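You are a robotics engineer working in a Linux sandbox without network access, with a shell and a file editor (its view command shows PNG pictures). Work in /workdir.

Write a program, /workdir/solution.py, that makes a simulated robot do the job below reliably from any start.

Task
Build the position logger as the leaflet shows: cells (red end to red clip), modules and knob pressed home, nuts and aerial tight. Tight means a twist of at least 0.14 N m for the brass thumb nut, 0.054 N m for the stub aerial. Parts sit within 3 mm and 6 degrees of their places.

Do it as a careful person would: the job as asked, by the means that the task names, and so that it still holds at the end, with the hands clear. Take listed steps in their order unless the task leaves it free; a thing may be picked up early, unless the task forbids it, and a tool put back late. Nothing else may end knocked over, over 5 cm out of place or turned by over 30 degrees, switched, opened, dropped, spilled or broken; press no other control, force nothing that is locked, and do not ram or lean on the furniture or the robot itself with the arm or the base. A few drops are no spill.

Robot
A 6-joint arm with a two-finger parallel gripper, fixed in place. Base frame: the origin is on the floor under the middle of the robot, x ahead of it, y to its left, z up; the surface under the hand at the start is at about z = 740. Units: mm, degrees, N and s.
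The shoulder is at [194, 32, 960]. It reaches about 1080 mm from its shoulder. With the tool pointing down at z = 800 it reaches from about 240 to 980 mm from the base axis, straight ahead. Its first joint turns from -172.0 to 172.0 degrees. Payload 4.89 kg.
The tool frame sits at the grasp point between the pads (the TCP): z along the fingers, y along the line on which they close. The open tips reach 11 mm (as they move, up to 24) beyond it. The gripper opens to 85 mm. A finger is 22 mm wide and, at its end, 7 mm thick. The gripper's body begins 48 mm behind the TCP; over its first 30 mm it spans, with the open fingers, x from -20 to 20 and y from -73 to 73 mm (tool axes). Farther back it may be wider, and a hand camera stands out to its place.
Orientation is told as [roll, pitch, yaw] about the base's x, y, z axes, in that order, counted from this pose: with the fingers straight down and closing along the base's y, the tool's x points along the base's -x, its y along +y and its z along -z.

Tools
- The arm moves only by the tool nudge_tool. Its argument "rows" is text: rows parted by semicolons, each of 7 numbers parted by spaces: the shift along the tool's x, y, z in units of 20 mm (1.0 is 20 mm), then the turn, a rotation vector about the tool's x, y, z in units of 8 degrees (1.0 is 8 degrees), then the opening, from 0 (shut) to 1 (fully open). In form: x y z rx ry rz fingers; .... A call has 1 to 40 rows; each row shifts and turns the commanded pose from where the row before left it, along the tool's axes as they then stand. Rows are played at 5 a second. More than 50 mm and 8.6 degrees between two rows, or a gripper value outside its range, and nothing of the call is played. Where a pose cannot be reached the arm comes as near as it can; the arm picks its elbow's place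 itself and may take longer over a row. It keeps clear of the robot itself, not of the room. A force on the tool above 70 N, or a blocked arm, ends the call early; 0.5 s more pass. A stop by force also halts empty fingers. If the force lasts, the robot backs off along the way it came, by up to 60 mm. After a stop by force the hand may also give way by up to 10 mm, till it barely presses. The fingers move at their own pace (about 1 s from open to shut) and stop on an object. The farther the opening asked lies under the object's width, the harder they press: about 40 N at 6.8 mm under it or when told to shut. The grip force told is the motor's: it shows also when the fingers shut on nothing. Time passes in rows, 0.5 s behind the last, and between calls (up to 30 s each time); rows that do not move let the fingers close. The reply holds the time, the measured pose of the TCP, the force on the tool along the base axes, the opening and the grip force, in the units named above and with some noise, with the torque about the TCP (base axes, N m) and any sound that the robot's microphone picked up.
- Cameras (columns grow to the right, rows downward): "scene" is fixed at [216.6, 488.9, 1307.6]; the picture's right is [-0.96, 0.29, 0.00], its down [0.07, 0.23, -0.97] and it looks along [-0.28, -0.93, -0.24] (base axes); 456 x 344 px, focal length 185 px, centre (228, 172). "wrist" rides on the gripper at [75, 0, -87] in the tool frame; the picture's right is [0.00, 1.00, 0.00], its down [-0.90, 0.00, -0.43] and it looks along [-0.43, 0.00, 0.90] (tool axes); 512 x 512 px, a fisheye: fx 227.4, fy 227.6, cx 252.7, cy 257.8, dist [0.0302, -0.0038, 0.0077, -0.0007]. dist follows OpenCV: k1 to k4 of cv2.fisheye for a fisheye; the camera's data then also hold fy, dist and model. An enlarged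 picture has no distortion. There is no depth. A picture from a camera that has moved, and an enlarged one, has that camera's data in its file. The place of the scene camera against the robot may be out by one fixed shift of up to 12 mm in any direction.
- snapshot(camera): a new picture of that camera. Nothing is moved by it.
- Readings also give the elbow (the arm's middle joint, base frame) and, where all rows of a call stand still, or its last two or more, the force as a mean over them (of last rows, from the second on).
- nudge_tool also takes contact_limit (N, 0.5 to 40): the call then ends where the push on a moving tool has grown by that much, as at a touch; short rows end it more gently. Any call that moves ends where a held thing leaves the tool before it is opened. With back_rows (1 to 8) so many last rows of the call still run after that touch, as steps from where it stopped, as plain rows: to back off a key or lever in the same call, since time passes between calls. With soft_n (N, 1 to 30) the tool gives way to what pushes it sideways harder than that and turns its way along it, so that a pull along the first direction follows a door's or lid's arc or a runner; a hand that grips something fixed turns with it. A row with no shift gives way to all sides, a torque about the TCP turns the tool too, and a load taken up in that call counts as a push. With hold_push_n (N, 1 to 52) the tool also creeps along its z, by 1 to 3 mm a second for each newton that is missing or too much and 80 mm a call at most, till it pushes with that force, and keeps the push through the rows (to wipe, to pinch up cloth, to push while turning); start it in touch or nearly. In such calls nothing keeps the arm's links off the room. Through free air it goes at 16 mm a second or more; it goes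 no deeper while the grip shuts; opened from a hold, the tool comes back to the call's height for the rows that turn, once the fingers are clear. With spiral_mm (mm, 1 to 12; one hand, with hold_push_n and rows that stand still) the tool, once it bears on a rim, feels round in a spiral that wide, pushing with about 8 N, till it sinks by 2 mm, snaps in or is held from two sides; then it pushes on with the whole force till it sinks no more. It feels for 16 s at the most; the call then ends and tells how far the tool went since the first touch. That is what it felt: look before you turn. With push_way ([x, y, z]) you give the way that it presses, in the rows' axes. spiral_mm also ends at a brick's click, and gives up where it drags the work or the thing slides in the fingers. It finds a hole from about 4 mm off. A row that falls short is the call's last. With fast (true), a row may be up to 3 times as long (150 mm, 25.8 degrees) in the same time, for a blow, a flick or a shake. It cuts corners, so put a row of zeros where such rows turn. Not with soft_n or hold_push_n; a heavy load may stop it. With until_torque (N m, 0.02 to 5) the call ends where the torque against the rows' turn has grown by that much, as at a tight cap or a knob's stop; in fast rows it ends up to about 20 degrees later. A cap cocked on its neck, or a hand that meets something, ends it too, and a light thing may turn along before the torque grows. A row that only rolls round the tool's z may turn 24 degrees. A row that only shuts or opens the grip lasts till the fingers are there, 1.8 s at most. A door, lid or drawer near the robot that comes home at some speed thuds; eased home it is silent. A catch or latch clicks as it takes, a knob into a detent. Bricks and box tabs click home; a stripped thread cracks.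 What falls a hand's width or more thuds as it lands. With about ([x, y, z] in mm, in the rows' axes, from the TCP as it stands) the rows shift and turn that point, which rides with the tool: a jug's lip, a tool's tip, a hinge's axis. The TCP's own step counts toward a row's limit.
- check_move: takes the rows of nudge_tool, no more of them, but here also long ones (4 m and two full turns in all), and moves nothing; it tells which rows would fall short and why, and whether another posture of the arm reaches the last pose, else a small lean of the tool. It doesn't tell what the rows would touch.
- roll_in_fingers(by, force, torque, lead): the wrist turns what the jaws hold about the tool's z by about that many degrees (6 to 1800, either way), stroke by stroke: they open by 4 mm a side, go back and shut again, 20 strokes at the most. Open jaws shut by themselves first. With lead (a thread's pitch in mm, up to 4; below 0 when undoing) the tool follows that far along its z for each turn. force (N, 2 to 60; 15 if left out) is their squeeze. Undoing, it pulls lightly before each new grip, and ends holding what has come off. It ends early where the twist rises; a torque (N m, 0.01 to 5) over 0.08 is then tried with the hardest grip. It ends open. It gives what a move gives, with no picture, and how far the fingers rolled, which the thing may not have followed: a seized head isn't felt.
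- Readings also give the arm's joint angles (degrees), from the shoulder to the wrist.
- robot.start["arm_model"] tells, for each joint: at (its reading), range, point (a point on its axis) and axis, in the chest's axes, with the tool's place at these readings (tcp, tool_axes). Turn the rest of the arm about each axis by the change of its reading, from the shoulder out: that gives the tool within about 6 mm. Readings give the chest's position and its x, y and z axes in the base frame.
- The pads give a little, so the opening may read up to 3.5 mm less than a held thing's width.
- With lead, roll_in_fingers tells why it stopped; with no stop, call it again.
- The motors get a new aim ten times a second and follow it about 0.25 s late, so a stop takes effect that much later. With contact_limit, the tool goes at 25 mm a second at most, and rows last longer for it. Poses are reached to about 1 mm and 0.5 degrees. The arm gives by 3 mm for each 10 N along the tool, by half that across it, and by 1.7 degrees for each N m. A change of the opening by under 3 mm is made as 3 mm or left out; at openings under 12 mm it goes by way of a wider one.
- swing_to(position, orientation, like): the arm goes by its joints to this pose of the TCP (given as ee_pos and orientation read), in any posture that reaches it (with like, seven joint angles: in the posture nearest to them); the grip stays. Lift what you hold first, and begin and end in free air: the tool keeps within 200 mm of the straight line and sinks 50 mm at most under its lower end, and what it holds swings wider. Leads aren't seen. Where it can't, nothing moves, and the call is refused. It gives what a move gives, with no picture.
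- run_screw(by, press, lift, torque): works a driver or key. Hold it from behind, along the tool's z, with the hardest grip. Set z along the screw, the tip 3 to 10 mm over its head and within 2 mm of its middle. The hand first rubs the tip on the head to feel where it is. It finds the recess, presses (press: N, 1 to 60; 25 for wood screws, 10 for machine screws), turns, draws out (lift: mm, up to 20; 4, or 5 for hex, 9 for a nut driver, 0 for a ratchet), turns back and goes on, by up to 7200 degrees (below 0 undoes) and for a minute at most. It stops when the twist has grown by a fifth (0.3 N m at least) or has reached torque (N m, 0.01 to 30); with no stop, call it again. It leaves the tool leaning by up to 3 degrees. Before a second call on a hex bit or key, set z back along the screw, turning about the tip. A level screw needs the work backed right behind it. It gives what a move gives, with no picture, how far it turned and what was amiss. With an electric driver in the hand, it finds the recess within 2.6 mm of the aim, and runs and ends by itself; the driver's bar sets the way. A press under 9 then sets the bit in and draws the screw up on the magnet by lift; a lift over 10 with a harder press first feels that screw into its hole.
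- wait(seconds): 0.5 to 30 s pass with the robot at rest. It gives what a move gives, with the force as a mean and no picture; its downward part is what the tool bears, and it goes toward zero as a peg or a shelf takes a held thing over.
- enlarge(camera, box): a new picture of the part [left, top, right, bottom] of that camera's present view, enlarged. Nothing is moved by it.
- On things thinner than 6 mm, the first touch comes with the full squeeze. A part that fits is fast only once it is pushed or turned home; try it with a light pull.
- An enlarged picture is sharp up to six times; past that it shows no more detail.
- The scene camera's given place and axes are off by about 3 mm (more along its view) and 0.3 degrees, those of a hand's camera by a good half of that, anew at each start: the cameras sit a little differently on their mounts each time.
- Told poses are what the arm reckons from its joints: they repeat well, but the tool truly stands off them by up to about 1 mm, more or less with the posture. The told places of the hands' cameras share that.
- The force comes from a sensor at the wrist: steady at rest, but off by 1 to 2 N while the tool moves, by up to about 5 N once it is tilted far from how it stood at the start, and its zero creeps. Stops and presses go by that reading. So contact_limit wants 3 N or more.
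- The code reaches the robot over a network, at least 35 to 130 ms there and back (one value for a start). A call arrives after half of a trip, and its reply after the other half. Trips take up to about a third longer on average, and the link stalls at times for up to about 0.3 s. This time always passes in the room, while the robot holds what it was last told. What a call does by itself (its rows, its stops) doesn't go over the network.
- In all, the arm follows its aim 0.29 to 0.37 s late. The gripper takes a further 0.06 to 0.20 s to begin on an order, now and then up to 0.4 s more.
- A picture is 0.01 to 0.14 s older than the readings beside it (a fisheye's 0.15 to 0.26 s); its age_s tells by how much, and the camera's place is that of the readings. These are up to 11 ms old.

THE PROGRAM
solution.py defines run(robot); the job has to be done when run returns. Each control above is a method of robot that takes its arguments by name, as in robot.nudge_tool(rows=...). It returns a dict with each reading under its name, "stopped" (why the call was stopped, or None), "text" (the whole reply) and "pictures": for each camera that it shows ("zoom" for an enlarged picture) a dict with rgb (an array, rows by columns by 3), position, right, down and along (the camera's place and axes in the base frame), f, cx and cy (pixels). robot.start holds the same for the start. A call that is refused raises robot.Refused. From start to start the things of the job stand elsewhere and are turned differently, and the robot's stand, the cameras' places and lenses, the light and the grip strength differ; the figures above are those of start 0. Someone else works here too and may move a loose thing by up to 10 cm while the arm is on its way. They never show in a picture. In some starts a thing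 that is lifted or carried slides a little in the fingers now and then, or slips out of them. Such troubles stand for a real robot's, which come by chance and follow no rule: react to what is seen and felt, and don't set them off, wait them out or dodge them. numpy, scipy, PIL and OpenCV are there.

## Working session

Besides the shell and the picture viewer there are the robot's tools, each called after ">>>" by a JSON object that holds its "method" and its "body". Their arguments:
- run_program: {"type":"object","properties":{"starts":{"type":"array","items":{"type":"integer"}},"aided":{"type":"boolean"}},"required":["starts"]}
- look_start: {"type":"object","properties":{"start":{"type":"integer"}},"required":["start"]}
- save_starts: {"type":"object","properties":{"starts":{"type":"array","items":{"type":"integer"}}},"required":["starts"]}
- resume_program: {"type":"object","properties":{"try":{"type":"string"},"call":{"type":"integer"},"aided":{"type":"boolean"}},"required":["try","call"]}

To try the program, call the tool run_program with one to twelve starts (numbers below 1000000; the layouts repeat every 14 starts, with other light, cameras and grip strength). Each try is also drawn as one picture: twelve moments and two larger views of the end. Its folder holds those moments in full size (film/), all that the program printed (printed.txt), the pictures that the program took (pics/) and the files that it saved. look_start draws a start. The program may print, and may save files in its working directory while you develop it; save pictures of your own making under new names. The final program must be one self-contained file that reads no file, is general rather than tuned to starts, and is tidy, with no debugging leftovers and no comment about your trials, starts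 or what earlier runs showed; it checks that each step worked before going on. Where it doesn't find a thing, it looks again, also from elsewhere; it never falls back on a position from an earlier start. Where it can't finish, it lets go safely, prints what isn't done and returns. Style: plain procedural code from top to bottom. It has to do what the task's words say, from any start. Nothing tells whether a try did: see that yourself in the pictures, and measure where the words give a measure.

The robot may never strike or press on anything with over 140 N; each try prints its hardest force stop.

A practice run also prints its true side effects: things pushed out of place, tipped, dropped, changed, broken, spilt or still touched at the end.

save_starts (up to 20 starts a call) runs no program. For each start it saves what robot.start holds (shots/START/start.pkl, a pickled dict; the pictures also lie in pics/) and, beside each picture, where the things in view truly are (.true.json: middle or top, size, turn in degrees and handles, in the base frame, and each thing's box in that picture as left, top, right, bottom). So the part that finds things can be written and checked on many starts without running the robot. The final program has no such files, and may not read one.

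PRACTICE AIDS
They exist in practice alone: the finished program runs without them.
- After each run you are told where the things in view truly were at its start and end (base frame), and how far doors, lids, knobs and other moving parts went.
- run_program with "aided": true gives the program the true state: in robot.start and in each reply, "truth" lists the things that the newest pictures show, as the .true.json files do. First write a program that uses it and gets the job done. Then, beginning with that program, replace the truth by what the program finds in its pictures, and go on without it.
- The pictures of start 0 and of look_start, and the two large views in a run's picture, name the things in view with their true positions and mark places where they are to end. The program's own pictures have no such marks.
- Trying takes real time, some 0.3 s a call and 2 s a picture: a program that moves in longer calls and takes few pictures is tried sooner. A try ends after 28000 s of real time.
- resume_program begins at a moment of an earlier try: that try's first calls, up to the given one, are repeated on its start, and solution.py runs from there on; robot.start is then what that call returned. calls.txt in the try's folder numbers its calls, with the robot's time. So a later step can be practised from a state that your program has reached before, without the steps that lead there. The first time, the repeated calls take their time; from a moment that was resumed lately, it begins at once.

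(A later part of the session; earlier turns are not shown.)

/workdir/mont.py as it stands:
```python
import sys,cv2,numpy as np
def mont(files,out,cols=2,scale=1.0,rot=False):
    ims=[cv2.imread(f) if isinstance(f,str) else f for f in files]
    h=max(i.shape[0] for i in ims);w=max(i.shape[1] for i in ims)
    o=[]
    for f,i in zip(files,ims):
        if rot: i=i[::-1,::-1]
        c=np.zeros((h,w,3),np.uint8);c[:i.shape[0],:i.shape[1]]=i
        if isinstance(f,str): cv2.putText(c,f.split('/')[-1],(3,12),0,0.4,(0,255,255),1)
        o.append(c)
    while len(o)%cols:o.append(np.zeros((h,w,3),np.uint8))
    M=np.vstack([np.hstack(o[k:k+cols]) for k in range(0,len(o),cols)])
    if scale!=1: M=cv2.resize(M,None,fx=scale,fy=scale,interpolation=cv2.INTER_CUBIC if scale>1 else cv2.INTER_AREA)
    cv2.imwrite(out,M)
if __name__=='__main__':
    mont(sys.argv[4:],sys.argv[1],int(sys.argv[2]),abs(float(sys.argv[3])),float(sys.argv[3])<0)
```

```bash
cd /workdir && grep -h "!!" runs/015_start*/out.txt | cut -c1-230; grep -n "in hand" runs/015_start*/out.txt | awk '{k=$5; s=$7; t=$11; if (s>1.2||s<-1.2||t>5||t<-5) print}' | cut -c10-150
```

```text
889 1632s !! roll_in_fingers the twist at the wrist rose to the torque asked for [] [-95.66  59.54 814.2 ] [0.0, 0.5, -1.6] 31.20 
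944 1901s !! roll_in_fingers the twist at the wrist rose to the torque asked for [] [ 93.94  61.26 814.2 ] [0.4, 0.5, -1.7] 29.10 
1023 2187s !! roll_in_fingers the twist at the wrist rose to the torque asked for [] [ 94.36 -59.74 815.1 ] [-0.5, 1.2, -1.9] 29.10 
1040 2248s !! off [ -6.39  -7.28 -18.81] [-105.6, 7.3, 0.0, 146.0, 125.5, 55.3, 37.8] 
1042 2253s !! off [ -5.79  -7.38 -41.61] [-105.8, 8.0, 0.0, 146.1, 126.2, 55.4, 37.7] 
1043 2254s !! off [ -5.79  -7.38 -41.61] [-105.8, 8.0, 0.0, 146.1, 126.2, 55.4, 37.7] 
1044 2255s !! off [ -5.79  -7.38 -41.61] [-105.8, 8.0, 0.0, 146.1, 126.2, 55.4, 37.7] 
1045 2256s !! off [ -5.79  -7.38 -41.61] [-105.8, 8.0, 0.0, 146.1, 126.2, 55.4, 37.7] 
1046 2257s !! off [ -5.49  -7.28 -40.51] [-105.8, 8.2, 0.0, 146.1, 126.4, 55.4, 37.7] 
1048 2260s !! off [-0.2 -0.1 10.9] [-105.8, 8.0, 0.0, 146.1, 126.2, 55.4, 37.7] 
1049 2260s !! off [-0.75  0.38 10.57] [-69.7, -4.1, 0.0, 149.2, 153.2, 94.5, 29.5] 
1051 2264s !! off [-0.45 -0.07 11.28] [-70.6, 11.2, 0.0, 123.7, 115.2, 95.5, -15.3] 
1053 2268s !! off [-0.08 -0.21 11.67] [-88.2, -6.5, 0.0, 148.7, 143.8, 80.3, -78.9] 
1055 2270s !! off [-0.08  0.09 11.01] [-88.2, -8.2, 0.0, 148.1, 141.5, 80.4, -78.9] 
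1056 2272s !! off [-0.41  0.51 11.08] [-101.2, 9.6, 0.0, 154.5, 157.5, 60.5, -102.6] 
1129 2516s !! roll_in_fingers the twist at the wrist rose to the torque asked for [] [-96.94 -60.56 819.  ] [-0.1, 1.8, -2.1] 29.10 
1195 2724s !! roll_in_fingers the twist at the wrist rose to the torque asked for [] [ 93.15   4.96 820.1 ] [0.4, 1.8, -2.0] 20.00 
1232 2828s !! roll_in_fingers the twist at the wrist rose to the torque asked for [] [ 91.25   3.56 818.9 ] [0.4, 1.9, -1.9] 20.00 
985 1850s !! roll_in_fingers the twist at the wrist rose to the torque asked for [] [-95.69  60.04 816.56] [1.4, -1.6, 0.5] 29.10 
1022 2066s !! roll_in_fingers the twist at the wrist rose to the torque asked for [] [ 94.31  59.77 816.86] [1.7, -1.9, 0.8] 29.10 
1047 2138s !! off [203.41 183.15  49.47] [-109.6, 30.5, 0.0, 132.6, 131.4, 35.9, 53.4] 
1050 2146s !! off [153.11 182.55   0.29] [-103.0, 32.7, 0.0, 133.4, 143.1, 32.9, 63.8] 
1051 2148s !! off [161.51 182.65   8.29] [-104.1, 32.3, 0.0, 133.4, 141.2, 33.3, 62.0] 
1052 2149s !! off [183.61 182.95  30.47] [-107.0, 31.3, 0.0, 133.1, 136.0, 34.6, 57.3] 
1053 2150s !! off [ 27.78 -14.12  85.98] [-109.7, 30.8, 0.0, 135.6, 131.9, 34.0, 47.7] 
1055 2151s !! off [ 70.25 -39.68  88.79] [-109.7, 30.8, 0.0, 135.6, 131.9, 34.0, 47.7] 
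1057 2152s !! off [30.06 30.27 58.08] [-93.4, 21.0, 0.0, 128.7, 139.9, 55.8, 122.5] 
1059 2156s !! off [-11.97 -18.35  18.99] [-92.4, 37.0, 0.0, 148.0, 212.6, 54.4, 175.6] 
1111 2393s !! roll_in_fingers the twist at the wrist rose to the torque asked for [] [ 93.79 -61.13 816.76] [1.8, -1.6, 1.2] 29.10 
1128 2451s !! off [ -6.59  -8.79 -18.49] [-105.8, 6.3, 0.0, 146.7, 122.6, 56.5, 34.4] 
1130 2456s !! off [ -5.39  -7.59 -40.21] [-106.0, 7.3, 0.0, 146.7, 123.5, 56.6, 34.2] 
1131 2457s !! off [ -5.39  -7.59 -40.21] [-106.0, 7.3, 0.0, 146.7, 123.5, 56.6, 34.2] 
1132 2458s !! off [ -5.39  -7.59 -40.21] [-106.0, 7.3, 0.0, 146.7, 123.5, 56.6, 34.2] 
1133 2459s !! off [ -5.39  -7.59 -40.21] [-106.0, 7.3, 0.0, 146.7, 123.5, 56.6, 34.2] 
1134 2460s !! off [ -5.39  -7.59 -40.11] [-105.9, 7.5, 0.0, 146.4, 123.1, 56.7, 34.3] 
1186 2673s !! roll_in_fingers the twist at the wrist rose to the torque asked for [] [-95.71 -60.86 819.76] [1.7, -1.3, 1.3] 29.10 
1224 2831s !! roll_in_fingers the twist at the wrist rose to the torque asked for [] [ 92.25   3.17 824.36] [2.8, -1.4, 0.9] 19.20 
157 287s !! off [-50.75 -17.74   7.05] [-110.3, -20.7, 0.0, 144.4, 91.3, 78.1, -126.8] 
159 290s !! nudge_tool stopped in row 13: the force on the tool passed its limit at 70 N (the readings are from after the stop); the commanded pose is now the measured one [] [  90.76 -209.48  763.58] [2.0, 4.7, 9.3] 83.50 
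874 1614s !! roll_in_fingers the twist at the wrist rose to the torque asked for [] [-96.01  60.44 816.36] [-1.4, -0.4, 0.2] 31.20 
912 1832s !! roll_in_fingers the twist at the wrist rose to the torque asked for [] [ 94.79  59.17 817.16] [-1.7, -0.6, -0.4] 29.30 
949 2049s !! roll_in_fingers the twist at the wrist rose to the torque asked for [] [ 94.87 -60.13 814.76] [-1.2, -0.9, 0.4] 29.30 
1009 2312s !! roll_in_fingers the twist at the wrist rose to the torque asked for [] [-96.03 -60.86 816.36] [-1.7, -1.0, -0.5] 29.30 
1047 2471s !! roll_in_fingers the twist at the wrist rose to the torque asked for [] [ 92.83   4.67 821.26] [-1.3, -1.3, -0.2] 20.10 
421 765s !! nudge_tool stopped in row 3: the held thing left the tool; the commanded pose is now the measured one [] [330.08  46.71 778.45] [1.2, -0.5, 8.9] 1.60 
423 769s !! off [1.  0.3 5.2] [-53.9, 78.4, 0.0, 16.2, 100.9, 96.1, -128.9] 
424 770s !! off [0.9  0.4  5.94] [-53.9, 77.9, 0.0, 15.1, 99.3, 96.1, -128.9] 
433 784s !! off [-0.49  0.85  4.37] [-62.7, 33.7, 0.0, 77.2, 104.2, 102.1, -62.0] 
435 786s !! off [0.54 0.85 4.67] [-67.2, 50.9, 0.0, 47.4, 92.6, 102.6, -66.6] 
437 789s !! off [0.09 0.65 4.98] [-63.3, 58.4, 0.0, 33.9, 90.1, 93.1, -63.3] 
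439 791s !! off [0.01 0.87 4.47] [-53.9, 46.5, 0.0, 54.6, 92.9, 100.9, -53.0] 
451 806s !! off [0.29 0.8  4.37] [-40.0, 50.4, 0.0, 47.0, 86.7, 98.5, -39.1] 
453 809s !! off [0.85 1.18 4.71] [-48.6, 62.0, 0.0, 25.8, 81.9, 96.3, -48.2] 
455 812s !! off [0.68 1.13 5.35] [-61.7, 62.7, 0.0, 30.3, 98.2, 79.9, -61.3] 
457 814s !! off [0.98 0.6  5.02] [-64.1, 54.0, 0.0, 56.6, 115.5, 82.1, -57.7] 
459 819s !! off [1.05 0.35 4.84] [-59.8, 66.1, 0.0, 29.0, 89.4, 90.9, -8.5] 
461 822s !! off [0.95 0.4  4.62] [-57.0, 54.5, 0.0, 56.2, 117.6, 96.1, 38.6] 
463 824s !! off [0.48 0.5  4.49] [-53.8, 48.4, 0.0, 66.2, 121.6, 96.0, 38.5] 
465 827s !! off [0.83 0.53 4.69] [-56.5, 64.2, 0.0, 30.6, 83.9, 91.5, -8.5] 
467 829s !! off [0.99 0.73 4.19] [-61.3, 48.0, 0.0, 66.4, 119.2, 81.9, -58.2] 
469 832s !! off [1.48 0.67 5.24] [-58.9, 70.2, 0.0, 24.7, 99.7, 82.1, -56.3] 
471 836s !! off [0.86 0.57 5.34] [-55.6, 70.1, 0.0, 22.4, 96.6, 89.3, -8.6] 
473 838s !! off [0.54 0.5  5.24] [-52.3, 70.6, 0.0, 24.3, 101.8, 96.2, 39.3] 
475 841s !! off [0.67 0.5  5.11] [-52.7, 72.8, 0.0, 19.8, 99.5, 96.2, 39.4] 
477 844s !! off [0.76 0.22 5.21] [-56.0, 70.0, 0.0, 21.0, 95.2, 89.3, -8.3] 
479 847s !! off [0.7  0.39 5.21] [-59.2, 72.7, 0.0, 19.5, 96.9, 82.0, -56.4] 
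481 850s !! off [0.7  0.39 5.47] [-59.2, 72.7, 0.0, 19.1, 96.5, 82.0, -56.4] 
482 852s !! off [ 1.18 -0.36  4.8 ] [-59.5, 80.0, 0.0, 13.5, 98.3, 76.3, -36.6] 
624 1155s !! off [ 1.91 -2.29  3.6 ] [-65.2, 52.3, 0.0, 58.6, 115.4, 82.5, -57.8] 
626 1159s !! off [ 1.49 -2.61  3.33] [-60.9, 63.7, 0.0, 32.7, 90.4, 91.2, -8.7] 
628 1162s !! off [ 2.14 -2.59  3.5 ] [-58.1, 52.5, 0.0, 58.8, 118.2, 96.2, 38.6] 
630 1164s !! off [ 2.17 -2.79  4.08] [-66.7, 70.5, 0.0, 27.7, 86.1, 72.7, 55.8] 
632 1170s !! off [ 1.89 -2.89  3.26] [-66.7, 71.8, 0.0, 29.0, 88.6, 72.7, 55.7] 
995 1941s !! roll_in_fingers the twist at the wrist rose to the torque asked for [] [-95.01  58.1  816.75] [0.1, 0.4, -0.5] 29.10 
1034 2164s !! roll_in_fingers the twist at the wrist rose to the torque asked for [] [ 95.59  59.02 815.85] [0.2, 0.2, -0.9] 29.10 
1073 2398s !! roll_in_fingers the twist at the wrist rose to the torque asked for [] [ 95.88 -61.98 817.65] [-0.8, -0.4, -1.0] 29.10 
1130 2669s !! roll_in_fingers the twist at the wrist rose to the torque asked for [] [-95.32 -60.1  816.75] [-0.4, -0.3, 0.0] 29.10 
1166 2842s !! roll_in_fingers the twist at the wrist rose to the torque asked for [] [ 93.04   1.73 820.65] [-0.1, -0.3, -0.1] 20.00 
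766 1489s !! roll_in_fingers the twist at the wrist rose to the torque asked for [] [-95.94  58.97 817.28] [0.0, -1.0, 0.3] 29.10 
805 1709s !! roll_in_fingers the twist at the wrist rose to the torque asked for [] [ 94.26  60.66 817.48] [0.4, -1.4, -0.4] 29.10 
844 1931s !! roll_in_fingers the twist at the wrist rose to the torque asked for [] [ 94.88 -60.94 816.18] [-0.8, -1.4, -0.7] 29.10 
902 2191s !! roll_in_fingers the twist at the wrist rose to the torque asked for [] [-96.02 -60.53 814.08] [-0.2, -0.7, -0.6] 29.10 
938 2349s !! roll_in_fingers the twist at the wrist rose to the torque asked for [] [ 92.52   3.46 819.78] [-1.1, -2.3, 0.1] 20.10 
780 1434s !! off [2.6  2.2  2.58] [-55.5, 40.5, 0.0, 83.5, 124.4, 90.1, 32.1] 
781 1435s !! off [2.8  2.1  2.52] [-55.5, 39.3, 0.0, 82.9, 122.7, 90.1, 32.1] 
782 1436s !! off [4.73 3.18 2.39] [-51.5, 22.3, 0.0, 93.3, 122.8, 95.8, 38.1] 
784 1438s !! off [2.08 3.3  2.97] [-55.8, 47.1, 0.0, 45.0, 71.8, 93.9, -10.3] 
786 1441s !! off [2.91 5.03 2.19] [-66.4, 22.5, 0.0, 92.0, 118.2, 81.5, -66.2] 
788 1444s !! off [2.59 3.35 2.34] [-54.8, 36.3, 0.0, 72.3, 100.9, 101.1, -55.6] 
790 1447s !! off [3.   7.29 1.72] [-77.5, 22.5, 0.0, 110.5, 136.9, 81.4, -65.6] 
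792 1450s !! off [2.56 6.46 2.43] [-68.9, 38.2, 0.0, 78.7, 96.8, 94.5, -11.6] 
794 1453s !! off [3.8  6.7  2.42] [-67.3, 23.0, 0.0, 111.1, 141.6, 95.3, 33.9] 
796 1456s !! off [3.5  6.6  2.35] [-67.3, 22.7, 0.0, 110.9, 141.2, 95.3, 33.9] 
797 1458s !! off [2.98 6.58 2.08] [-71.0, 32.1, 0.0, 103.8, 135.5, 90.2, 32.4] 
799 1461s !! off [2.98 6.58 1.95] [-71.0, 34.0, 0.0, 104.3, 138.1, 90.2, 32.4] 
815 1620s !! roll_in_fingers the twist at the wrist rose to the torque asked for [] [-96.07  59.64 814.68] [-1.2, -1.4, 0.2] 28.80 
854 1847s !! roll_in_fingers the twist at the wrist rose to the torque asked for [] [ 93.63  60.17 818.08] [-1.1, -1.2, -0.3] 29.20 
890 2072s !! roll_in_fingers the twist at the wrist rose to the torque asked for [] [ 95.06 -60.33 817.38] [-0.7, -1.4, 0.4] 29.20 
966 2373s !! roll_in_fingers the twist at the wrist rose to the torque asked for [] [-96.14 -60.06 817.88] [-1.6, -1.6, -0.1] 29.20 
1004 2537s !! roll_in_fingers the twist at the wrist rose to the torque asked for [] [ 92.15   3.17 820.78] [-1.2, -1.6, 0.3] 19.90 
start0/out.txt:56:291 482s in hand radio slide 1.76 y 0.58 turn -0.85 edge 0.61 gap 22.00 [o032]
start0/out.txt:156:664 1126s in hand pillar slide -2.26 y -0.05 turn 23.08 edge 0.33 gap 11.20 [o061]
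start0/out.txt:159:667 1131s in hand pillar slide 2.50 y 0.05 turn -24.66 edge 0.45 gap 11.20 [o062]
start0/out.txt:161:669 1133s in hand pillar slide 0.53 y 0.33 turn 52.35 edge 0.42 gap 11.20 [o063]
start0/out.txt:163:671 1136s in hand pillar slide -0.39 y -0.20 turn -51.10 edge 0.51 gap 11.20 [o064]
start0/out.txt:176:709 1199s in hand pillar slide -2.26 y -0.09 turn 22.29 edge 0.36 gap 11.20 [o068]
start0/out.txt:179:712 1204s in hand pillar slide 2.62 y -0.42 turn -24.43 edge 0.48 gap 11.20 [o069]
start0/out.txt:186:734 1235s in hand pillar slide -3.01 y 0.28 turn 86.35 edge 0.30 gap 10.40 [o072]
start0/out.txt:188:737 1240s in hand pillar slide 4.27 y 0.34 turn -35.09 edge 0.41 gap 10.40 [o073]
start0/out.txt:190:739 1244s in hand pillar slide -1.09 y -0.11 turn -50.12 edge 0.47 gap 10.40 [o074]
start0/out.txt:197:762 1276s in hand pillar slide -2.89 y -0.03 turn 21.15 edge 0.35 gap 11.20 [o077]
start0/out.txt:200:765 1281s in hand pillar slide 2.93 y -0.20 turn -23.50 edge 0.46 gap 11.20 [o078]
start0/out.txt:207:789 1315s in hand pillar slide -2.53 y 0.44 turn 21.77 edge 0.32 gap 10.40 [o081]
start0/out.txt:210:792 1320s in hand pillar slide 2.53 y 0.15 turn -23.69 edge 0.44 gap 10.40 [o082]
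start0/out.txt:212:794 1322s in hand pillar slide 1.23 y 0.37 turn 47.82 edge 0.41 gap 10.40 [o083]
start0/out.txt:214:796 1325s in hand pillar slide -0.85 y -0.23 turn -45.02 edge 0.47 gap 10.40 [o084]
start0/out.txt:222:816 1358s in hand pillar slide 1.23 y 0.69 turn 5.36 edge 0.59 gap 10.40 [o086]
start0/out.txt:227:837 1392s in hand pillar slide -2.27 y -0.03 turn 22.37 edge 0.33 gap 11.20 [o088]
start0/out.txt:230:840 1396s in hand pillar slide 2.55 y 0.06 turn -23.99 edge 0.46 gap 11.20 [o089]
start1/out.txt:151:607 1066s in hand pillar slide 1.69 y -0.19 turn 1.81 edge 0.43 gap 10.40 [o058]
start1/out.txt:166:659 1153s in hand pillar slide -1.10 y -0.38 turn -15.76 edge 0.38 gap 11.20 [o063]
start1/out.txt:169:662 1158s in hand pillar slide -0.76 y -0.18 turn 38.08 edge 0.38 gap 11.20 [o064]
start1/out.txt:171:664 1160s in hand pillar slide 2.41 y -0.31 turn -23.06 edge 0.51 gap 11.20 [o065]
start1/out.txt:187:723 1247s in hand pillar slide -2.29 y -0.03 turn -21.00 edge 0.38 gap 10.40 [o071]
start1/out.txt:190:726 1251s in hand pillar slide 1.19 y 0.26 turn 80.81 edge 0.38 gap 10.40 [o072]
start1/out.txt:192:728 1255s in hand pillar slide -0.70 y -0.09 turn -9.70 edge 0.52 gap 10.40 [o073]
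start1/out.txt:222:843 1438s in hand cover slide -4.69 y -0.16 turn -3.28 edge 0.15 gap 14.00 [o085]
start1/out.txt:264:970 1973s in hand nut slide 0.46 y 0.04 turn 23.35 edge 0.39 gap 19.20 [o096]
start1/out.txt:310:1065 2289s in hand nut slide 3.32 y 0.11 turn -0.05 edge 0.38 gap 18.70 [o105]
start1/out.txt:312:1067 2295s in hand nut slide -1.28 y -0.37 turn -8.55 edge 0.28 gap 18.70 [o106]
start1/out.txt:322:1096 2338s in hand nut slide -1.32 y -0.09 turn -17.85 edge 0.48 gap 18.70 [o110]
start1/out.txt:362:1222 2806s in hand aerial slide 1.65 y -0.02 turn -4.97 edge 0.43 gap 13.30 [o122]
start2/out.txt:69:322 562s in hand receiver slide -0.19 y 1.06 turn -7.07 edge 0.49 gap 25.50 [o035]
start2/out.txt:74:344 606s in hand receiver slide 2.16 y -0.39 turn 3.00 edge 0.46 gap 21.90 [o037]
start2/out.txt:82:369 657s in hand receiver slide 2.12 y 0.13 turn 0.75 edge 0.46 gap 21.90 [o040]
start2/out.txt:90:391 703s in hand receiver slide 3.14 y -0.26 turn 2.19 edge 0.43 gap 21.90 [o043]
start2/out.txt:138:545 992s in hand encoder slide 2.78 y -0.11 turn -0.28 edge 0.49 gap 26.10 [o057]
start2/out.txt:159:596 1080s in hand encoder slide 3.42 y 0.12 turn -0.37 edge 0.53 gap 26.10 [o063]
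start2/out.txt:208:737 1334s in hand charger slide 1.59 y 0.06 turn 4.28 edge 0.45 gap 24.00 [o078]
start2/out.txt:258:942 1660s in hand cover slide -5.07 y -0.04 turn -4.21 edge 0.15 gap 14.10 [o096]
start4/out.txt:41:245 430s in hand cell slide 1.26 y -0.10 turn 3.01 edge 0.61 gap 17.90 [o028]
start4/out.txt:135:557 979s in hand charger slide 2.03 y -0.13 turn 0.18 edge 0.50 gap 24.70 [o055]
start4/out.txt:169:667 1160s in hand pillar slide -0.89 y -0.11 turn -13.84 edge 0.37 gap 11.00 [o066]
start4/out.txt:172:670 1164s in hand pillar slide 0.17 y 0.30 turn 72.50 edge 0.43 gap 11.00 [o067]
start4/out.txt:174:672 1169s in hand pillar slide -7.05 y 0.23 turn -12.30 edge 0.60 gap 11.00 [o068]
start4/out.txt:176:674 1171s in hand pillar slide 8.93 y 0.16 turn -44.31 edge 0.46 gap 11.00 [o069]
start4/out.txt:181:696 1204s in hand pillar slide -0.47 y -0.08 turn -15.42 edge 0.36 gap 10.30 [o071]
start4/out.txt:184:699 1208s in hand pillar slide -0.16 y 0.05 turn 74.12 edge 0.41 gap 10.30 [o072]
start4/out.txt:186:701 1212s in hand pillar slide -6.80 y 0.01 turn -12.42 edge 0.55 gap 10.30 [o073]
start4/out.txt:188:703 1215s in hand pillar slide 8.27 y 0.13 turn -45.12 edge 0.52 gap 10.30 [o074]
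start4/out.txt:193:725 1247s in hand pillar slide 1.32 y -0.01 turn -0.99 edge 0.43 gap 11.00 [o076]
start4/out.txt:200:758 1304s in hand pillar slide 1.64 y -0.09 turn 0.17 edge 0.47 gap 11.00 [o079]
start4/out.txt:215:829 1418s in hand cover slide -5.04 y 0.65 turn -3.28 edge 0.14 gap 14.10 [o086]
start5/out.txt:31:201 362s in hand cell slide -1.47 y 0.64 turn 1.53 edge 0.60 gap 18.50 [o024]
start5/out.txt:130:491 868s in hand controller slide -1.31 y 0.34 turn -33.60 edge 0.13 gap 48.10 [o047]
start5/out.txt:183:639 1183s in hand screen slide -1.76 y 0.75 turn 0.01 edge 0.59 gap 32.80 [o061]
start5/out.txt:201:697 1285s in hand charger slide -1.38 y 0.51 turn -2.41 edge 0.42 gap 23.90 [o066]
start5/out.txt:252:878 1612s in hand pillar slide -3.35 y 0.72 turn 60.40 edge 0.48 gap 10.90 [o082]
start5/out.txt:322:1099 2480s in hand nut slide -1.64 y 0.73 turn -0.05 edge 0.45 gap 18.70 [o103]
start6/out.txt:152:649 1167s in hand pillar slide -1.97 y 0.43 turn -0.37 edge 0.44 gap 11.20 [o061]
start6/out.txt:169:721 1287s in hand cover slide -5.34 y 0.11 turn -3.73 edge 0.16 gap 13.90 [o068]
```

```bash
cd /workdir && cat > lg.sh <<'E'
#!/bin/bash
# lg.sh run from to
awk -v a=$2 -v b=$3 '$1>=a && $1<=b' /workdir/runs/$1/out.txt | sed -e 's/stopped in row 4: it sank and bears again.*/SANK/' -e 's/the tool went since the first touch:/went/' -e 's/; the commanded pose is now the measured one//' -e 's/identify \[[^]]*\]/id/' -e 's/  */ /g' | grep -v '!! roll\|!! off' | cut -c1-${4:-170}
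E
chmod +x lg.sh; ./lg.sh 015_start2 305 625
```

```text
311 544s id receiver [ 213.1 -215.4 747.4] tilt 2 s1373 e0.61 c1.82 lead 568 [o034]
311 544s set down: tilt 0.00 lean 15.00 room 5.41 at [ 211. -106. 750.] 
311 544s pick lean 17.96 width 26.00 opening 34.00 cost 6.42 grasp [-5.36 0. 31.17] 
319 556s gap 25.50 F [-0.6, -1.6, -0.1] 
320 558s set down: tilt 0.00 lean 15.00 room 5.65 at [ 211. -106. 750.] 
322 562s in hand receiver slide -0.19 y 1.06 turn -7.07 edge 0.49 gap 25.50 [o035]
324 573s down 0.24 touch [0.5, -0.5, 0.2] 
333 584s id receiver [ 214.1 -107.8 757.6] tilt 1 s1452 e0.62 c1.95 lead 1059 [o036]
333 584s pick lean 0.00 width 26.00 opening 34.00 cost 0.49 grasp [ 0. 0. 31.57] 
340 596s gap 26.10 F [0.7, -0.1, 0.6] 
344 606s in hand receiver slide 2.16 y -0.39 turn 3.00 edge 0.46 gap 21.90 [o037]
344 606s TROUBLE receiver the part has slid in the fingers 
345 608s set down: tilt 3.00 lean 0.00 room 12.48 at [ 211. -106. 750.] 
348 618s in hand receiver slide -0.35 y 0.26 turn -3.62 edge 0.52 gap 21.90 [o038]
349 623s down -1.45 None [0.4, -1.1, 0.9] 
358 634s id receiver [ 211.2 -105.7 757.3] tilt 0 s1474 e0.64 c1.94 lead 805 [o039]
358 634s pick lean 0.00 width 26.00 opening 34.00 cost 0.49 grasp [ 0. 0. 31.57] 
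365 646s gap 26.10 F [0.3, -1.1, 0.9] 
369 657s in hand receiver slide 2.12 y 0.13 turn 0.75 edge 0.46 gap 21.90 [o040]
369 657s TROUBLE receiver the part has slid in the fingers 
370 658s set down: tilt 0.75 lean 0.00 room 11.84 at [ 211. -106. 750.] 
372 667s in hand receiver slide 0.62 y 0.29 turn 0.48 edge 0.51 gap 21.90 [o041]
374 673s down 0.89 touch [1.1, -0.6, 1.7] 
383 685s id receiver [ 210.9 -106.2 757.3] tilt 0 s1478 e0.64 c1.94 lead 1191 [o042]
383 685s pick lean 0.00 width 26.00 opening 34.00 cost 0.49 grasp [ 0. 0. 31.57] 
387 692s gap 26.10 F [1.3, -0.6, 1.2] 
391 703s in hand receiver slide 3.14 y -0.26 turn 2.19 edge 0.43 gap 21.90 [o043]
391 703s TROUBLE receiver the part has slid in the fingers 
392 705s set down: tilt 2.19 lean 0.00 room 13.52 at [ 211. -106. 750.] 
395 714s in hand receiver slide -0.64 y 0.05 turn -4.43 edge 0.50 gap 21.90 [o044]
396 719s down -1.79 None [0.9, -0.9, 0.3] 
405 731s id receiver [ 210.5 -104.8 757.6] tilt 1 s1453 e0.63 c1.95 lead 625 [o045]
405 731s pick lean 0.00 width 26.00 opening 34.00 cost 0.25 grasp [ 0. 0. 29.67] 
412 742s gap 26.10 F [1.1, -0.6, 1.4] 
416 753s in hand receiver slide 0.39 y -0.00 turn -0.03 edge 0.55 gap 26.10 [o046]
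423 762s touch [ 0.35 -1.08 9.68] F [-0.1, -1.3, 1.0] gap 26.10 
424 774s spiral [-0.55 -2.48 3.98] F [1.1, -1.1, 1.7] gap 26.10 went [-1.5, 1.4, -3.2] SANK
425 776s push 20 [-0.35 -2.08 0.38] F [-1.7, 3.2, 19.6] gap 26.10 heard: snap 
426 779s unload [-0.35 -2.08 0.38] F [1.1, -0.7, 1.2] gap 26.10 
435 792s seated receiver [-0.43 -0.98 -0.02] turned 3.98 edge 0.57 col 1.90 snap True [o047]
435 792s STEP 4 compass real 936 
443 805s id compass [131.6 -35.7 755.9] tilt 0 s836 e0.64 c1.56 lead 238 [o048]
443 805s pick lean 0.00 width 22.00 opening 30.00 cost 2.21 grasp [-4. 0. 29.92] 
450 821s gap 21.90 F [2.0, -0.4, 0.9] 
453 828s in hand compass slide 0.30 y 0.36 turn -0.57 edge 0.46 gap 21.90 [o049]
459 837s touch [ 0.05 -0.1 8.03] F [1.5, -0.6, 1.0] gap 21.90 
460 846s spiral [-0.05 -2.2 3.93] F [2.1, -1.0, 2.1] gap 21.90 went [-2.2, 0.3, -4.2] SANK
461 848s push 20 [ 0.15 -2. 0.23] F [-0.6, 2.9, 18.7] gap 21.90 heard: snap 
462 851s unload [ 0.15 -2. 0.33] F [1.5, -0.8, 1.2] gap 21.90 
471 863s seated compass [-0.25 -0.68 -0.2 ] turned 4.26 edge 0.53 col 1.72 snap True [o050]
471 863s STEP 5 controller real 1020 
479 874s id controller [262.1 109.1 746. ] tilt 52 s914 e0.43 c1.56 lead 421 [o051]
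479 874s set down: tilt 0.00 lean 52.50 room 3.09 at [ 211. -106. 750.] 
479 874s pick lean 0.19 width 46.00 opening 54.00 cost 5.89 grasp [ 0. -22.74 24.82] 
484 884s gap 45.90 F [1.5, -0.2, 0.9] 
485 885s set down: tilt 0.00 lean 52.50 room 2.89 at [ 211. -106. 750.] 
487 890s in hand controller slide 1.12 y 0.37 turn 1.49 edge 0.62 gap 45.90 [o052]
488 896s down -0.17 touch [-0.2, -3.8, -0.5] 
497 909s id controller [ 210.7 -104.8 757.1] tilt 0 s1729 e0.55 c1.87 lead 854 [o053]
497 909s pick lean 0.00 width 22.00 opening 30.00 cost 0.13 grasp [ 0. 0. 29.92] 
504 920s gap 21.90 F [1.3, -0.5, 1.1] 
507 925s in hand controller slide 0.06 y 0.60 turn 0.11 edge 0.44 gap 21.90 [o054]
514 935s touch [ 0.95 -0.83 7.83] F [0.7, -0.5, 1.6] gap 21.90 
515 946s spiral [-0.55 -1.53 5.23] F [2.8, -0.6, 1.8] gap 21.90 went [-1.0, 1.4, -2.6] SANK
516 948s push 20 [-0.05 -1.63 3.93] F [-0.7, 3.0, 19.5] gap 21.90 
517 951s push 32 [-0.15 -1.33 -0.27] F [-3.5, 6.1, 30.1] gap 21.90 heard: snap 
518 953s unload [-0.05 -1.33 -0.27] F [0.6, -0.4, 1.0] gap 21.90 
527 965s seated controller [ 0.21 -0.7 -0.63] turned 0.88 edge 0.50 col 1.83 snap True [o055]
527 965s STEP 6 encoder real 1143 
535 976s id encoder [215. 1.1 758.5] tilt 109 s711 e0.51 c0.97 lead 27 [o056]
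535 976s set down: tilt 82.50 lean -22.50 room 3.18 at [ 211. -106. 750.] 
535 976s pick lean 4.39 width 26.00 opening 34.00 cost 0.40 grasp [18.09 0. 6.3 ] 
542 987s gap 26.10 F [1.8, -0.7, 1.2] 
543 988s set down: tilt 82.50 lean -22.50 room 3.16 at [ 211. -106. 750.] 
545 992s in hand encoder slide 2.78 y -0.11 turn -0.28 edge 0.49 gap 26.10 [o057]
545 992s set down: tilt 82.22 lean -22.50 room 6.40 at [ 211. -106. 750.] 
547 994s in hand encoder slide 0.13 y -0.04 turn 0.06 edge 0.51 gap 26.10 [o058]
548 997s down -0.17 None [2.1, 2.6, 3.5] 
557 1009s id encoder [ 212. -113. 758.2] tilt 110 s640 e0.50 c0.89 lead 35 [o059]
557 1009s set down: tilt 0.00 lean 60.00 room 3.12 at [207. -47. 750.] 
557 1009s pick lean 49.87 width 26.00 opening 34.00 cost 5.58 grasp [23.14 0. 24.51] 
559 1014s TROUBLE encoder the fingers met something on their way down 
567 1025s id encoder [ 212. -112.9 758.2] tilt 110 s688 e0.52 c0.96 lead 34 [o060]
567 1025s set down: tilt 0.00 lean 60.00 room 3.12 at [207. -47. 750.] 
567 1025s pick lean 49.59 width 26.00 opening 34.00 cost 8.95 grasp [23.14 0. 24.51] 
569 1032s TROUBLE encoder the fingers met something on their way down 
577 1043s id encoder [ 212.1 -112.8 758.2] tilt 110 s698 e0.53 c0.95 lead 28 [o061]
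577 1043s set down: tilt 15.00 lean -45.00 room 7.74 at [207. -47. 750.] 
577 1043s pick lean 49.60 width 26.00 opening 34.00 cost 5.57 grasp [23.14 0. 24.51] 
579 1049s TROUBLE encoder the fingers met something on their way down 
588 1062s id encoder [ 212. -113. 758.6] tilt 110 s698 e0.54 c0.92 lead 32 [o062]
588 1062s set down: tilt 15.00 lean 60.00 room 4.37 at [207. -47. 750.] 
588 1062s pick lean 34.52 width 26.00 opening 34.00 cost 6.61 grasp [23.88 0. 17.55] 
593 1071s gap 26.10 F [-0.4, -3.5, 0.7] 
594 1073s set down: tilt 15.00 lean 60.00 room 4.34 at [ 211. -106. 750.] 
596 1080s in hand encoder slide 3.42 y 0.12 turn -0.37 edge 0.53 gap 26.10 [o063]
596 1080s set down: tilt 45.37 lean 30.00 room 4.36 at [ 211. -106. 750.] 
598 1083s in hand encoder slide 0.27 y 0.51 turn -2.19 edge 0.34 gap 26.10 [o064]
600 1086s down 6.15 touch [0.2, -2.8, 0.1] 
600 1086s set down: tilt 45.37 lean 30.00 room 4.36 at [207. -47. 750.] 
602 1088s in hand encoder slide -0.12 y 0.27 turn -2.80 edge 0.37 gap 26.10 [o065]
604 1094s down 6.35 touch [-0.4, -2.7, 0.8] 
613 1106s id encoder [194.6 -34.2 759.6] tilt 103 s551 e0.48 c0.65 lead 3 [o066]
619 1114s id encoder [195. -34.2 759.4] tilt 103 s545 e0.52 c0.54 lead 3 [o067]
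619 1114s set down: tilt 7.50 lean -45.00 room 2.48 at [204. 16. 750.] 
619 1114s pick lean 50.56 width 26.00 opening 34.00 cost 4.21 grasp [-16.44 0. 23.77] 
```

```bash
cd /workdir && python mont.py v/m.jpg 6 0.85 runs/015_start0/o061.jpg runs/015_start0/o062.jpg runs/015_start0/o072.jpg runs/015_start0/o086.jpg runs/015_start1/o063.jpg runs/015_start1/o096.jpg runs/015_start2/o035.jpg runs/015_start2/o037.jpg runs/015_start2/o043.jpg runs/015_start2/o057.jpg runs/015_start2/o063.jpg runs/015_start1/o085.jpg runs/015_start0/o032.jpg runs/015_start4/o055.jpg runs/015_start5/o047.jpg runs/015_start1/o105.jpg runs/015_start1/o110.jpg runs/015_start1/o122.jpg
```

```text
(no output)
```

View /workdir/v/m.jpg

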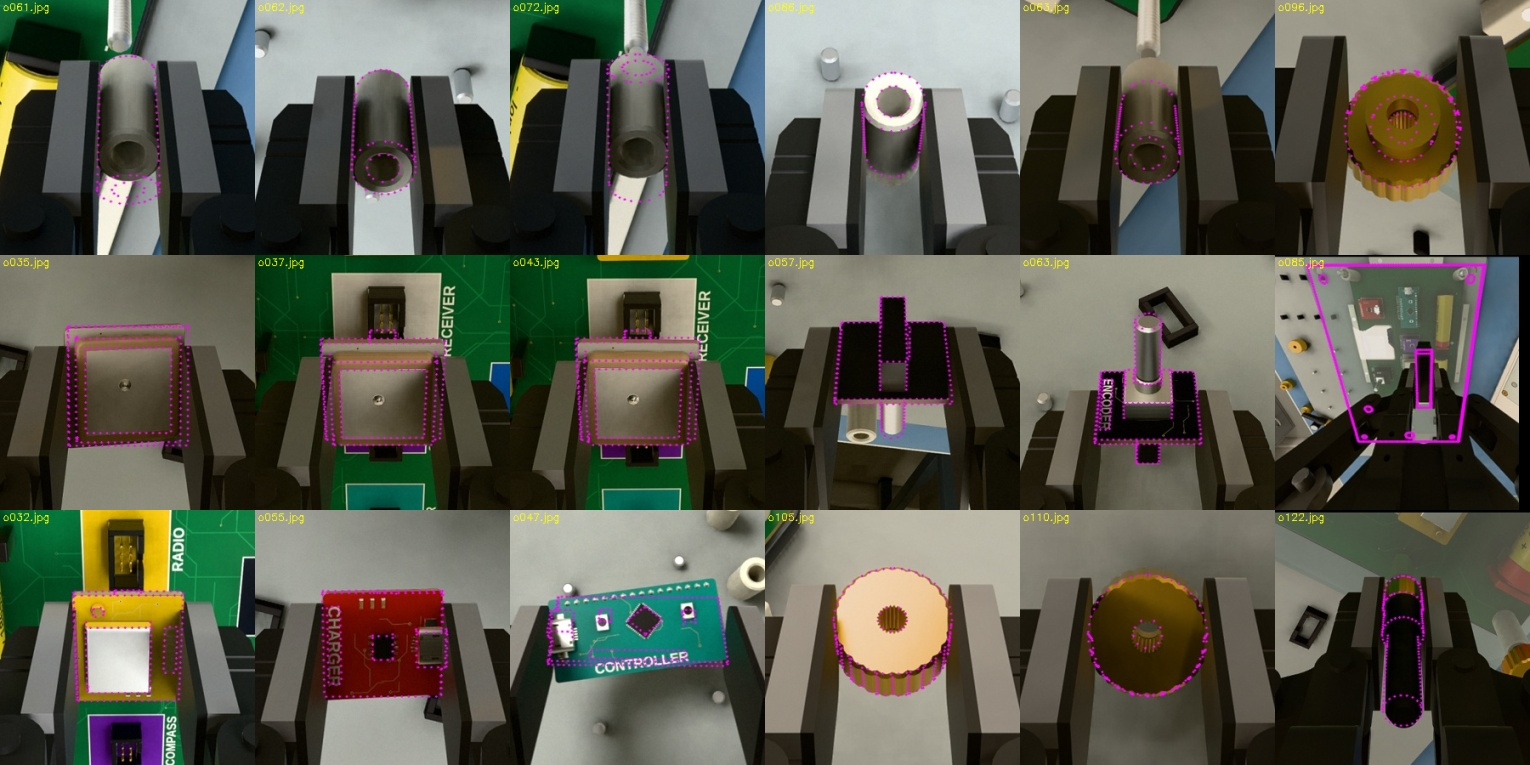

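```bash
cd /workdir && ./lg.sh 015_start5 405 425; echo ...;  ./lg.sh 015_start5 476 535; echo ...; ./lg.sh 015_start5 560 640; echo; grep -n -B7 -A3 "TROUBLE" runs/015_start6/out.txt | cut -c1-190
```

```text
405 736s seated compass [-0.09 0.28 0.72] turned 1.25 edge 0.51 col 1.96 snap True [o041]
405 736s STEP 5 controller real 925 
413 749s id controller [324.5 49.2 747.4] tilt 51 s1186 e0.46 c1.84 lead 555 [o042]
413 749s set down: tilt 0.00 lean 60.00 room 3.32 at [ 110. -142. 750.] 
413 749s pick lean 8.91 width 46.00 opening 56.41 cost 8.00 grasp [ 0. -9.43 23.53] 
420 765s gap 46.80 F [-0.1, -0.6, 4.0] 
421 765s !! nudge_tool stopped in row 3: the held thing left the tool [] [330.08 46.71 778.45] [1.2, -0.5, 8.9] 1.60 
421 767s TROUBLE controller the part left the fingers 
...
480 850s id controller [342.9 55.2 747.4] tilt 51 s1749 e0.55 c2.00 lead 898 [o046]
480 850s set down: tilt 0.00 lean 37.50 room 4.45 at [ 110. -142. 750.] 
480 850s pick lean 14.85 width 46.00 opening 57.12 cost 5.71 grasp [ 0. -13. 28.09] 
488 863s gap 48.10 F [1.7, -0.4, 2.9] 
489 864s set down: tilt 0.00 lean 37.50 room 4.95 at [ 110. -142. 750.] 
491 868s in hand controller slide -1.31 y 0.34 turn -33.60 edge 0.13 gap 48.10 [o047]
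491 868s set down: tilt 11.10 lean 60.00 room 2.75 at [ 110. -142. 750.] 
493 871s in hand controller slide 0.61 y -0.17 turn -0.01 edge 0.18 gap 48.10 [o048]
494 877s down 0.50 touch [-1.9, -1.9, 1.1] 
503 892s id controller [ 112.7 -143.1 757.6] tilt 0 s1798 e0.57 c1.91 lead 838 [o049]
503 892s pick lean 0.00 width 22.00 opening 30.00 cost 0.71 grasp [ 0. 0. 29.92] 
508 901s gap 22.10 F [0.4, -1.2, 1.3] 
511 911s in hand controller slide -0.06 y -0.11 turn -0.54 edge 0.45 gap 22.10 [o050]
518 921s touch [-0.26 0.66 8.32] F [-0.5, -0.1, 0.9] gap 22.10 
519 932s spiral [-0.46 -0.44 5.52] F [-1.5, -1.3, 1.5] gap 22.10 went [-1.1, 0.4, -2.6] SANK
520 934s push 20 [-0.56 -0.74 4.92] F [-4.6, 1.9, 19.6] gap 22.10 
521 936s push 32 [ 0.34 -0.34 -0.08] F [-7.7, 4.0, 31.1] gap 22.10 heard: snap 
522 939s unload [ 0.34 -0.34 -0.08] F [-0.8, -0.8, 0.8] gap 22.10 
531 953s seated controller [0.13 0.28 0.55] turned 0.44 edge 0.47 col 1.19 snap True [o051]
531 953s STEP 6 encoder real 1162 
...
560 1008s id encoder [209.3 -44.3 769.9] tilt 1 s711 e0.47 c0.87 lead 90 [o054]
560 1008s pick lean 0.00 width 26.00 opening 34.00 cost 0.25 grasp [ 0. 0. 29.67] 
567 1021s gap 26.00 F [0.3, -0.9, 0.3] 
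570 1031s in hand encoder slide -0.20 y 0.32 turn -0.21 edge 0.48 gap 26.00 [o055]
577 1042s touch [-0.1 -0.13 7.67] F [0.2, 0.1, 2.0] gap 26.00 
578 1049s spiral [-1.8 -2.53 7.27] F [1.0, -0.2, 2.1] gap 26.00 went [-2.3, 1.8, 0.1] SANK
578 1049s TROUBLE encoder the encoder did not enter its seat 
579 1051s set down: tilt 0.00 lean 0.00 room 5.82 at [207. -47. 750.] 
581 1060s in hand encoder slide -0.17 y 0.93 turn -0.05 edge 0.45 gap 26.00 [o056]
582 1065s down 0.30 None [-0.6, 0.9, 3.6] 
591 1078s id encoder [206.6 -46.2 769.5] tilt 1 s724 e0.48 c0.89 lead 72 [o057]
591 1078s pick lean 0.00 width 26.00 opening 34.00 cost 0.49 grasp [ 0. 0. 31.57] 
598 1090s gap 26.00 F [0.0, 0.0, 0.2] 
601 1100s in hand encoder slide -0.62 y 0.44 turn -0.19 edge 0.49 gap 26.00 [o058]
608 1110s touch [-0.2 -1.53 9.07] F [-3.6, -0.9, 1.1] gap 26.00 
609 1128s spiral [-1.21 -2.93 5.67] F [5.9, -6.1, 7.4] gap 26.00 went [-1.6, 0.8, -2.3] 
610 1130s push 20 [-1.11 -3.03 4.97] F [1.9, -3.6, 19.8] gap 26.00 
611 1133s push 32 [-0.6 -2.73 -0.13] F [-1.4, -1.7, 30.0] gap 26.00 heard: snap 
612 1135s unload [-1.01 -2.93 -0.13] F [4.3, -6.2, 3.0] gap 26.00 
621 1149s seated encoder [-1.61 -1.35 0.84] turned 2.63 edge 0.51 col 0.76 snap True [o059]
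621 1149s STEP 7 screen real 1432 
629 1164s id screen [322.3 -62.1 753.6] tilt 59 s1190 e0.57 c1.80 lead 525 [o060]
629 1164s set down: tilt 0.00 lean -37.50 room 2.87 at [207. -47. 750.] 
629 1164s pick lean 21.06 width 33.00 opening 41.00 cost 1.11 grasp [-12.85 0. 27.9 ] 
636 1177s gap 32.80 F [0.9, -0.6, 1.1] 
637 1179s set down: tilt 0.00 lean -37.50 room 3.18 at [207. -47. 750.] 
639 1183s in hand screen slide -1.76 y 0.75 turn 0.01 edge 0.59 gap 32.80 [o061]
640 1189s down -0.27 None [-0.1, -0.4, 1.5] 

74-363 647s STEP 5 controller real 843 
75-371 659s identify [297.56  73.59 757.69] controller [297.3  73.3 757.8] tilt 0 s1688 e0.51 c1.98 lead 824 [o037]
76-371 659s pick lean 0.00 width 22.00 opening 30.00 cost 0.10 grasp [ 0.    0.   29.92] 
77-378 670s gap 22.00 F [-0.6, -0.9, 0.5] 
78-381 677s in hand controller slide -0.14 y 0.98 turn -0.52 edge 0.45 gap 22.00 [o038]
79-388 687s    touch [ 0.52 -0.09  7.45] F [-0.7, 0.2, 1.5] gap 22.00 
80-389 693s    spiral [-1.98 -0.39  7.35] F [0.4, -0.5, 2.1] gap 22.00 the tool went since the first touch: [-0.4, 2.6, 0.4] stopped in row 4: it sank and bears again, or is held from two si
81:389 693s TROUBLE controller the controller did not enter its seat 
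82-390 694s set down: tilt 0.00 lean 0.00 room 5.75 at [ 211. -106.  750.] 
83-393 704s in hand controller slide -0.52 y 0.43 turn -0.94 edge 0.46 gap 22.00 [o039]
84-394 709s down 0.15 touch [-0.8, -0.7, 1.1] 
```

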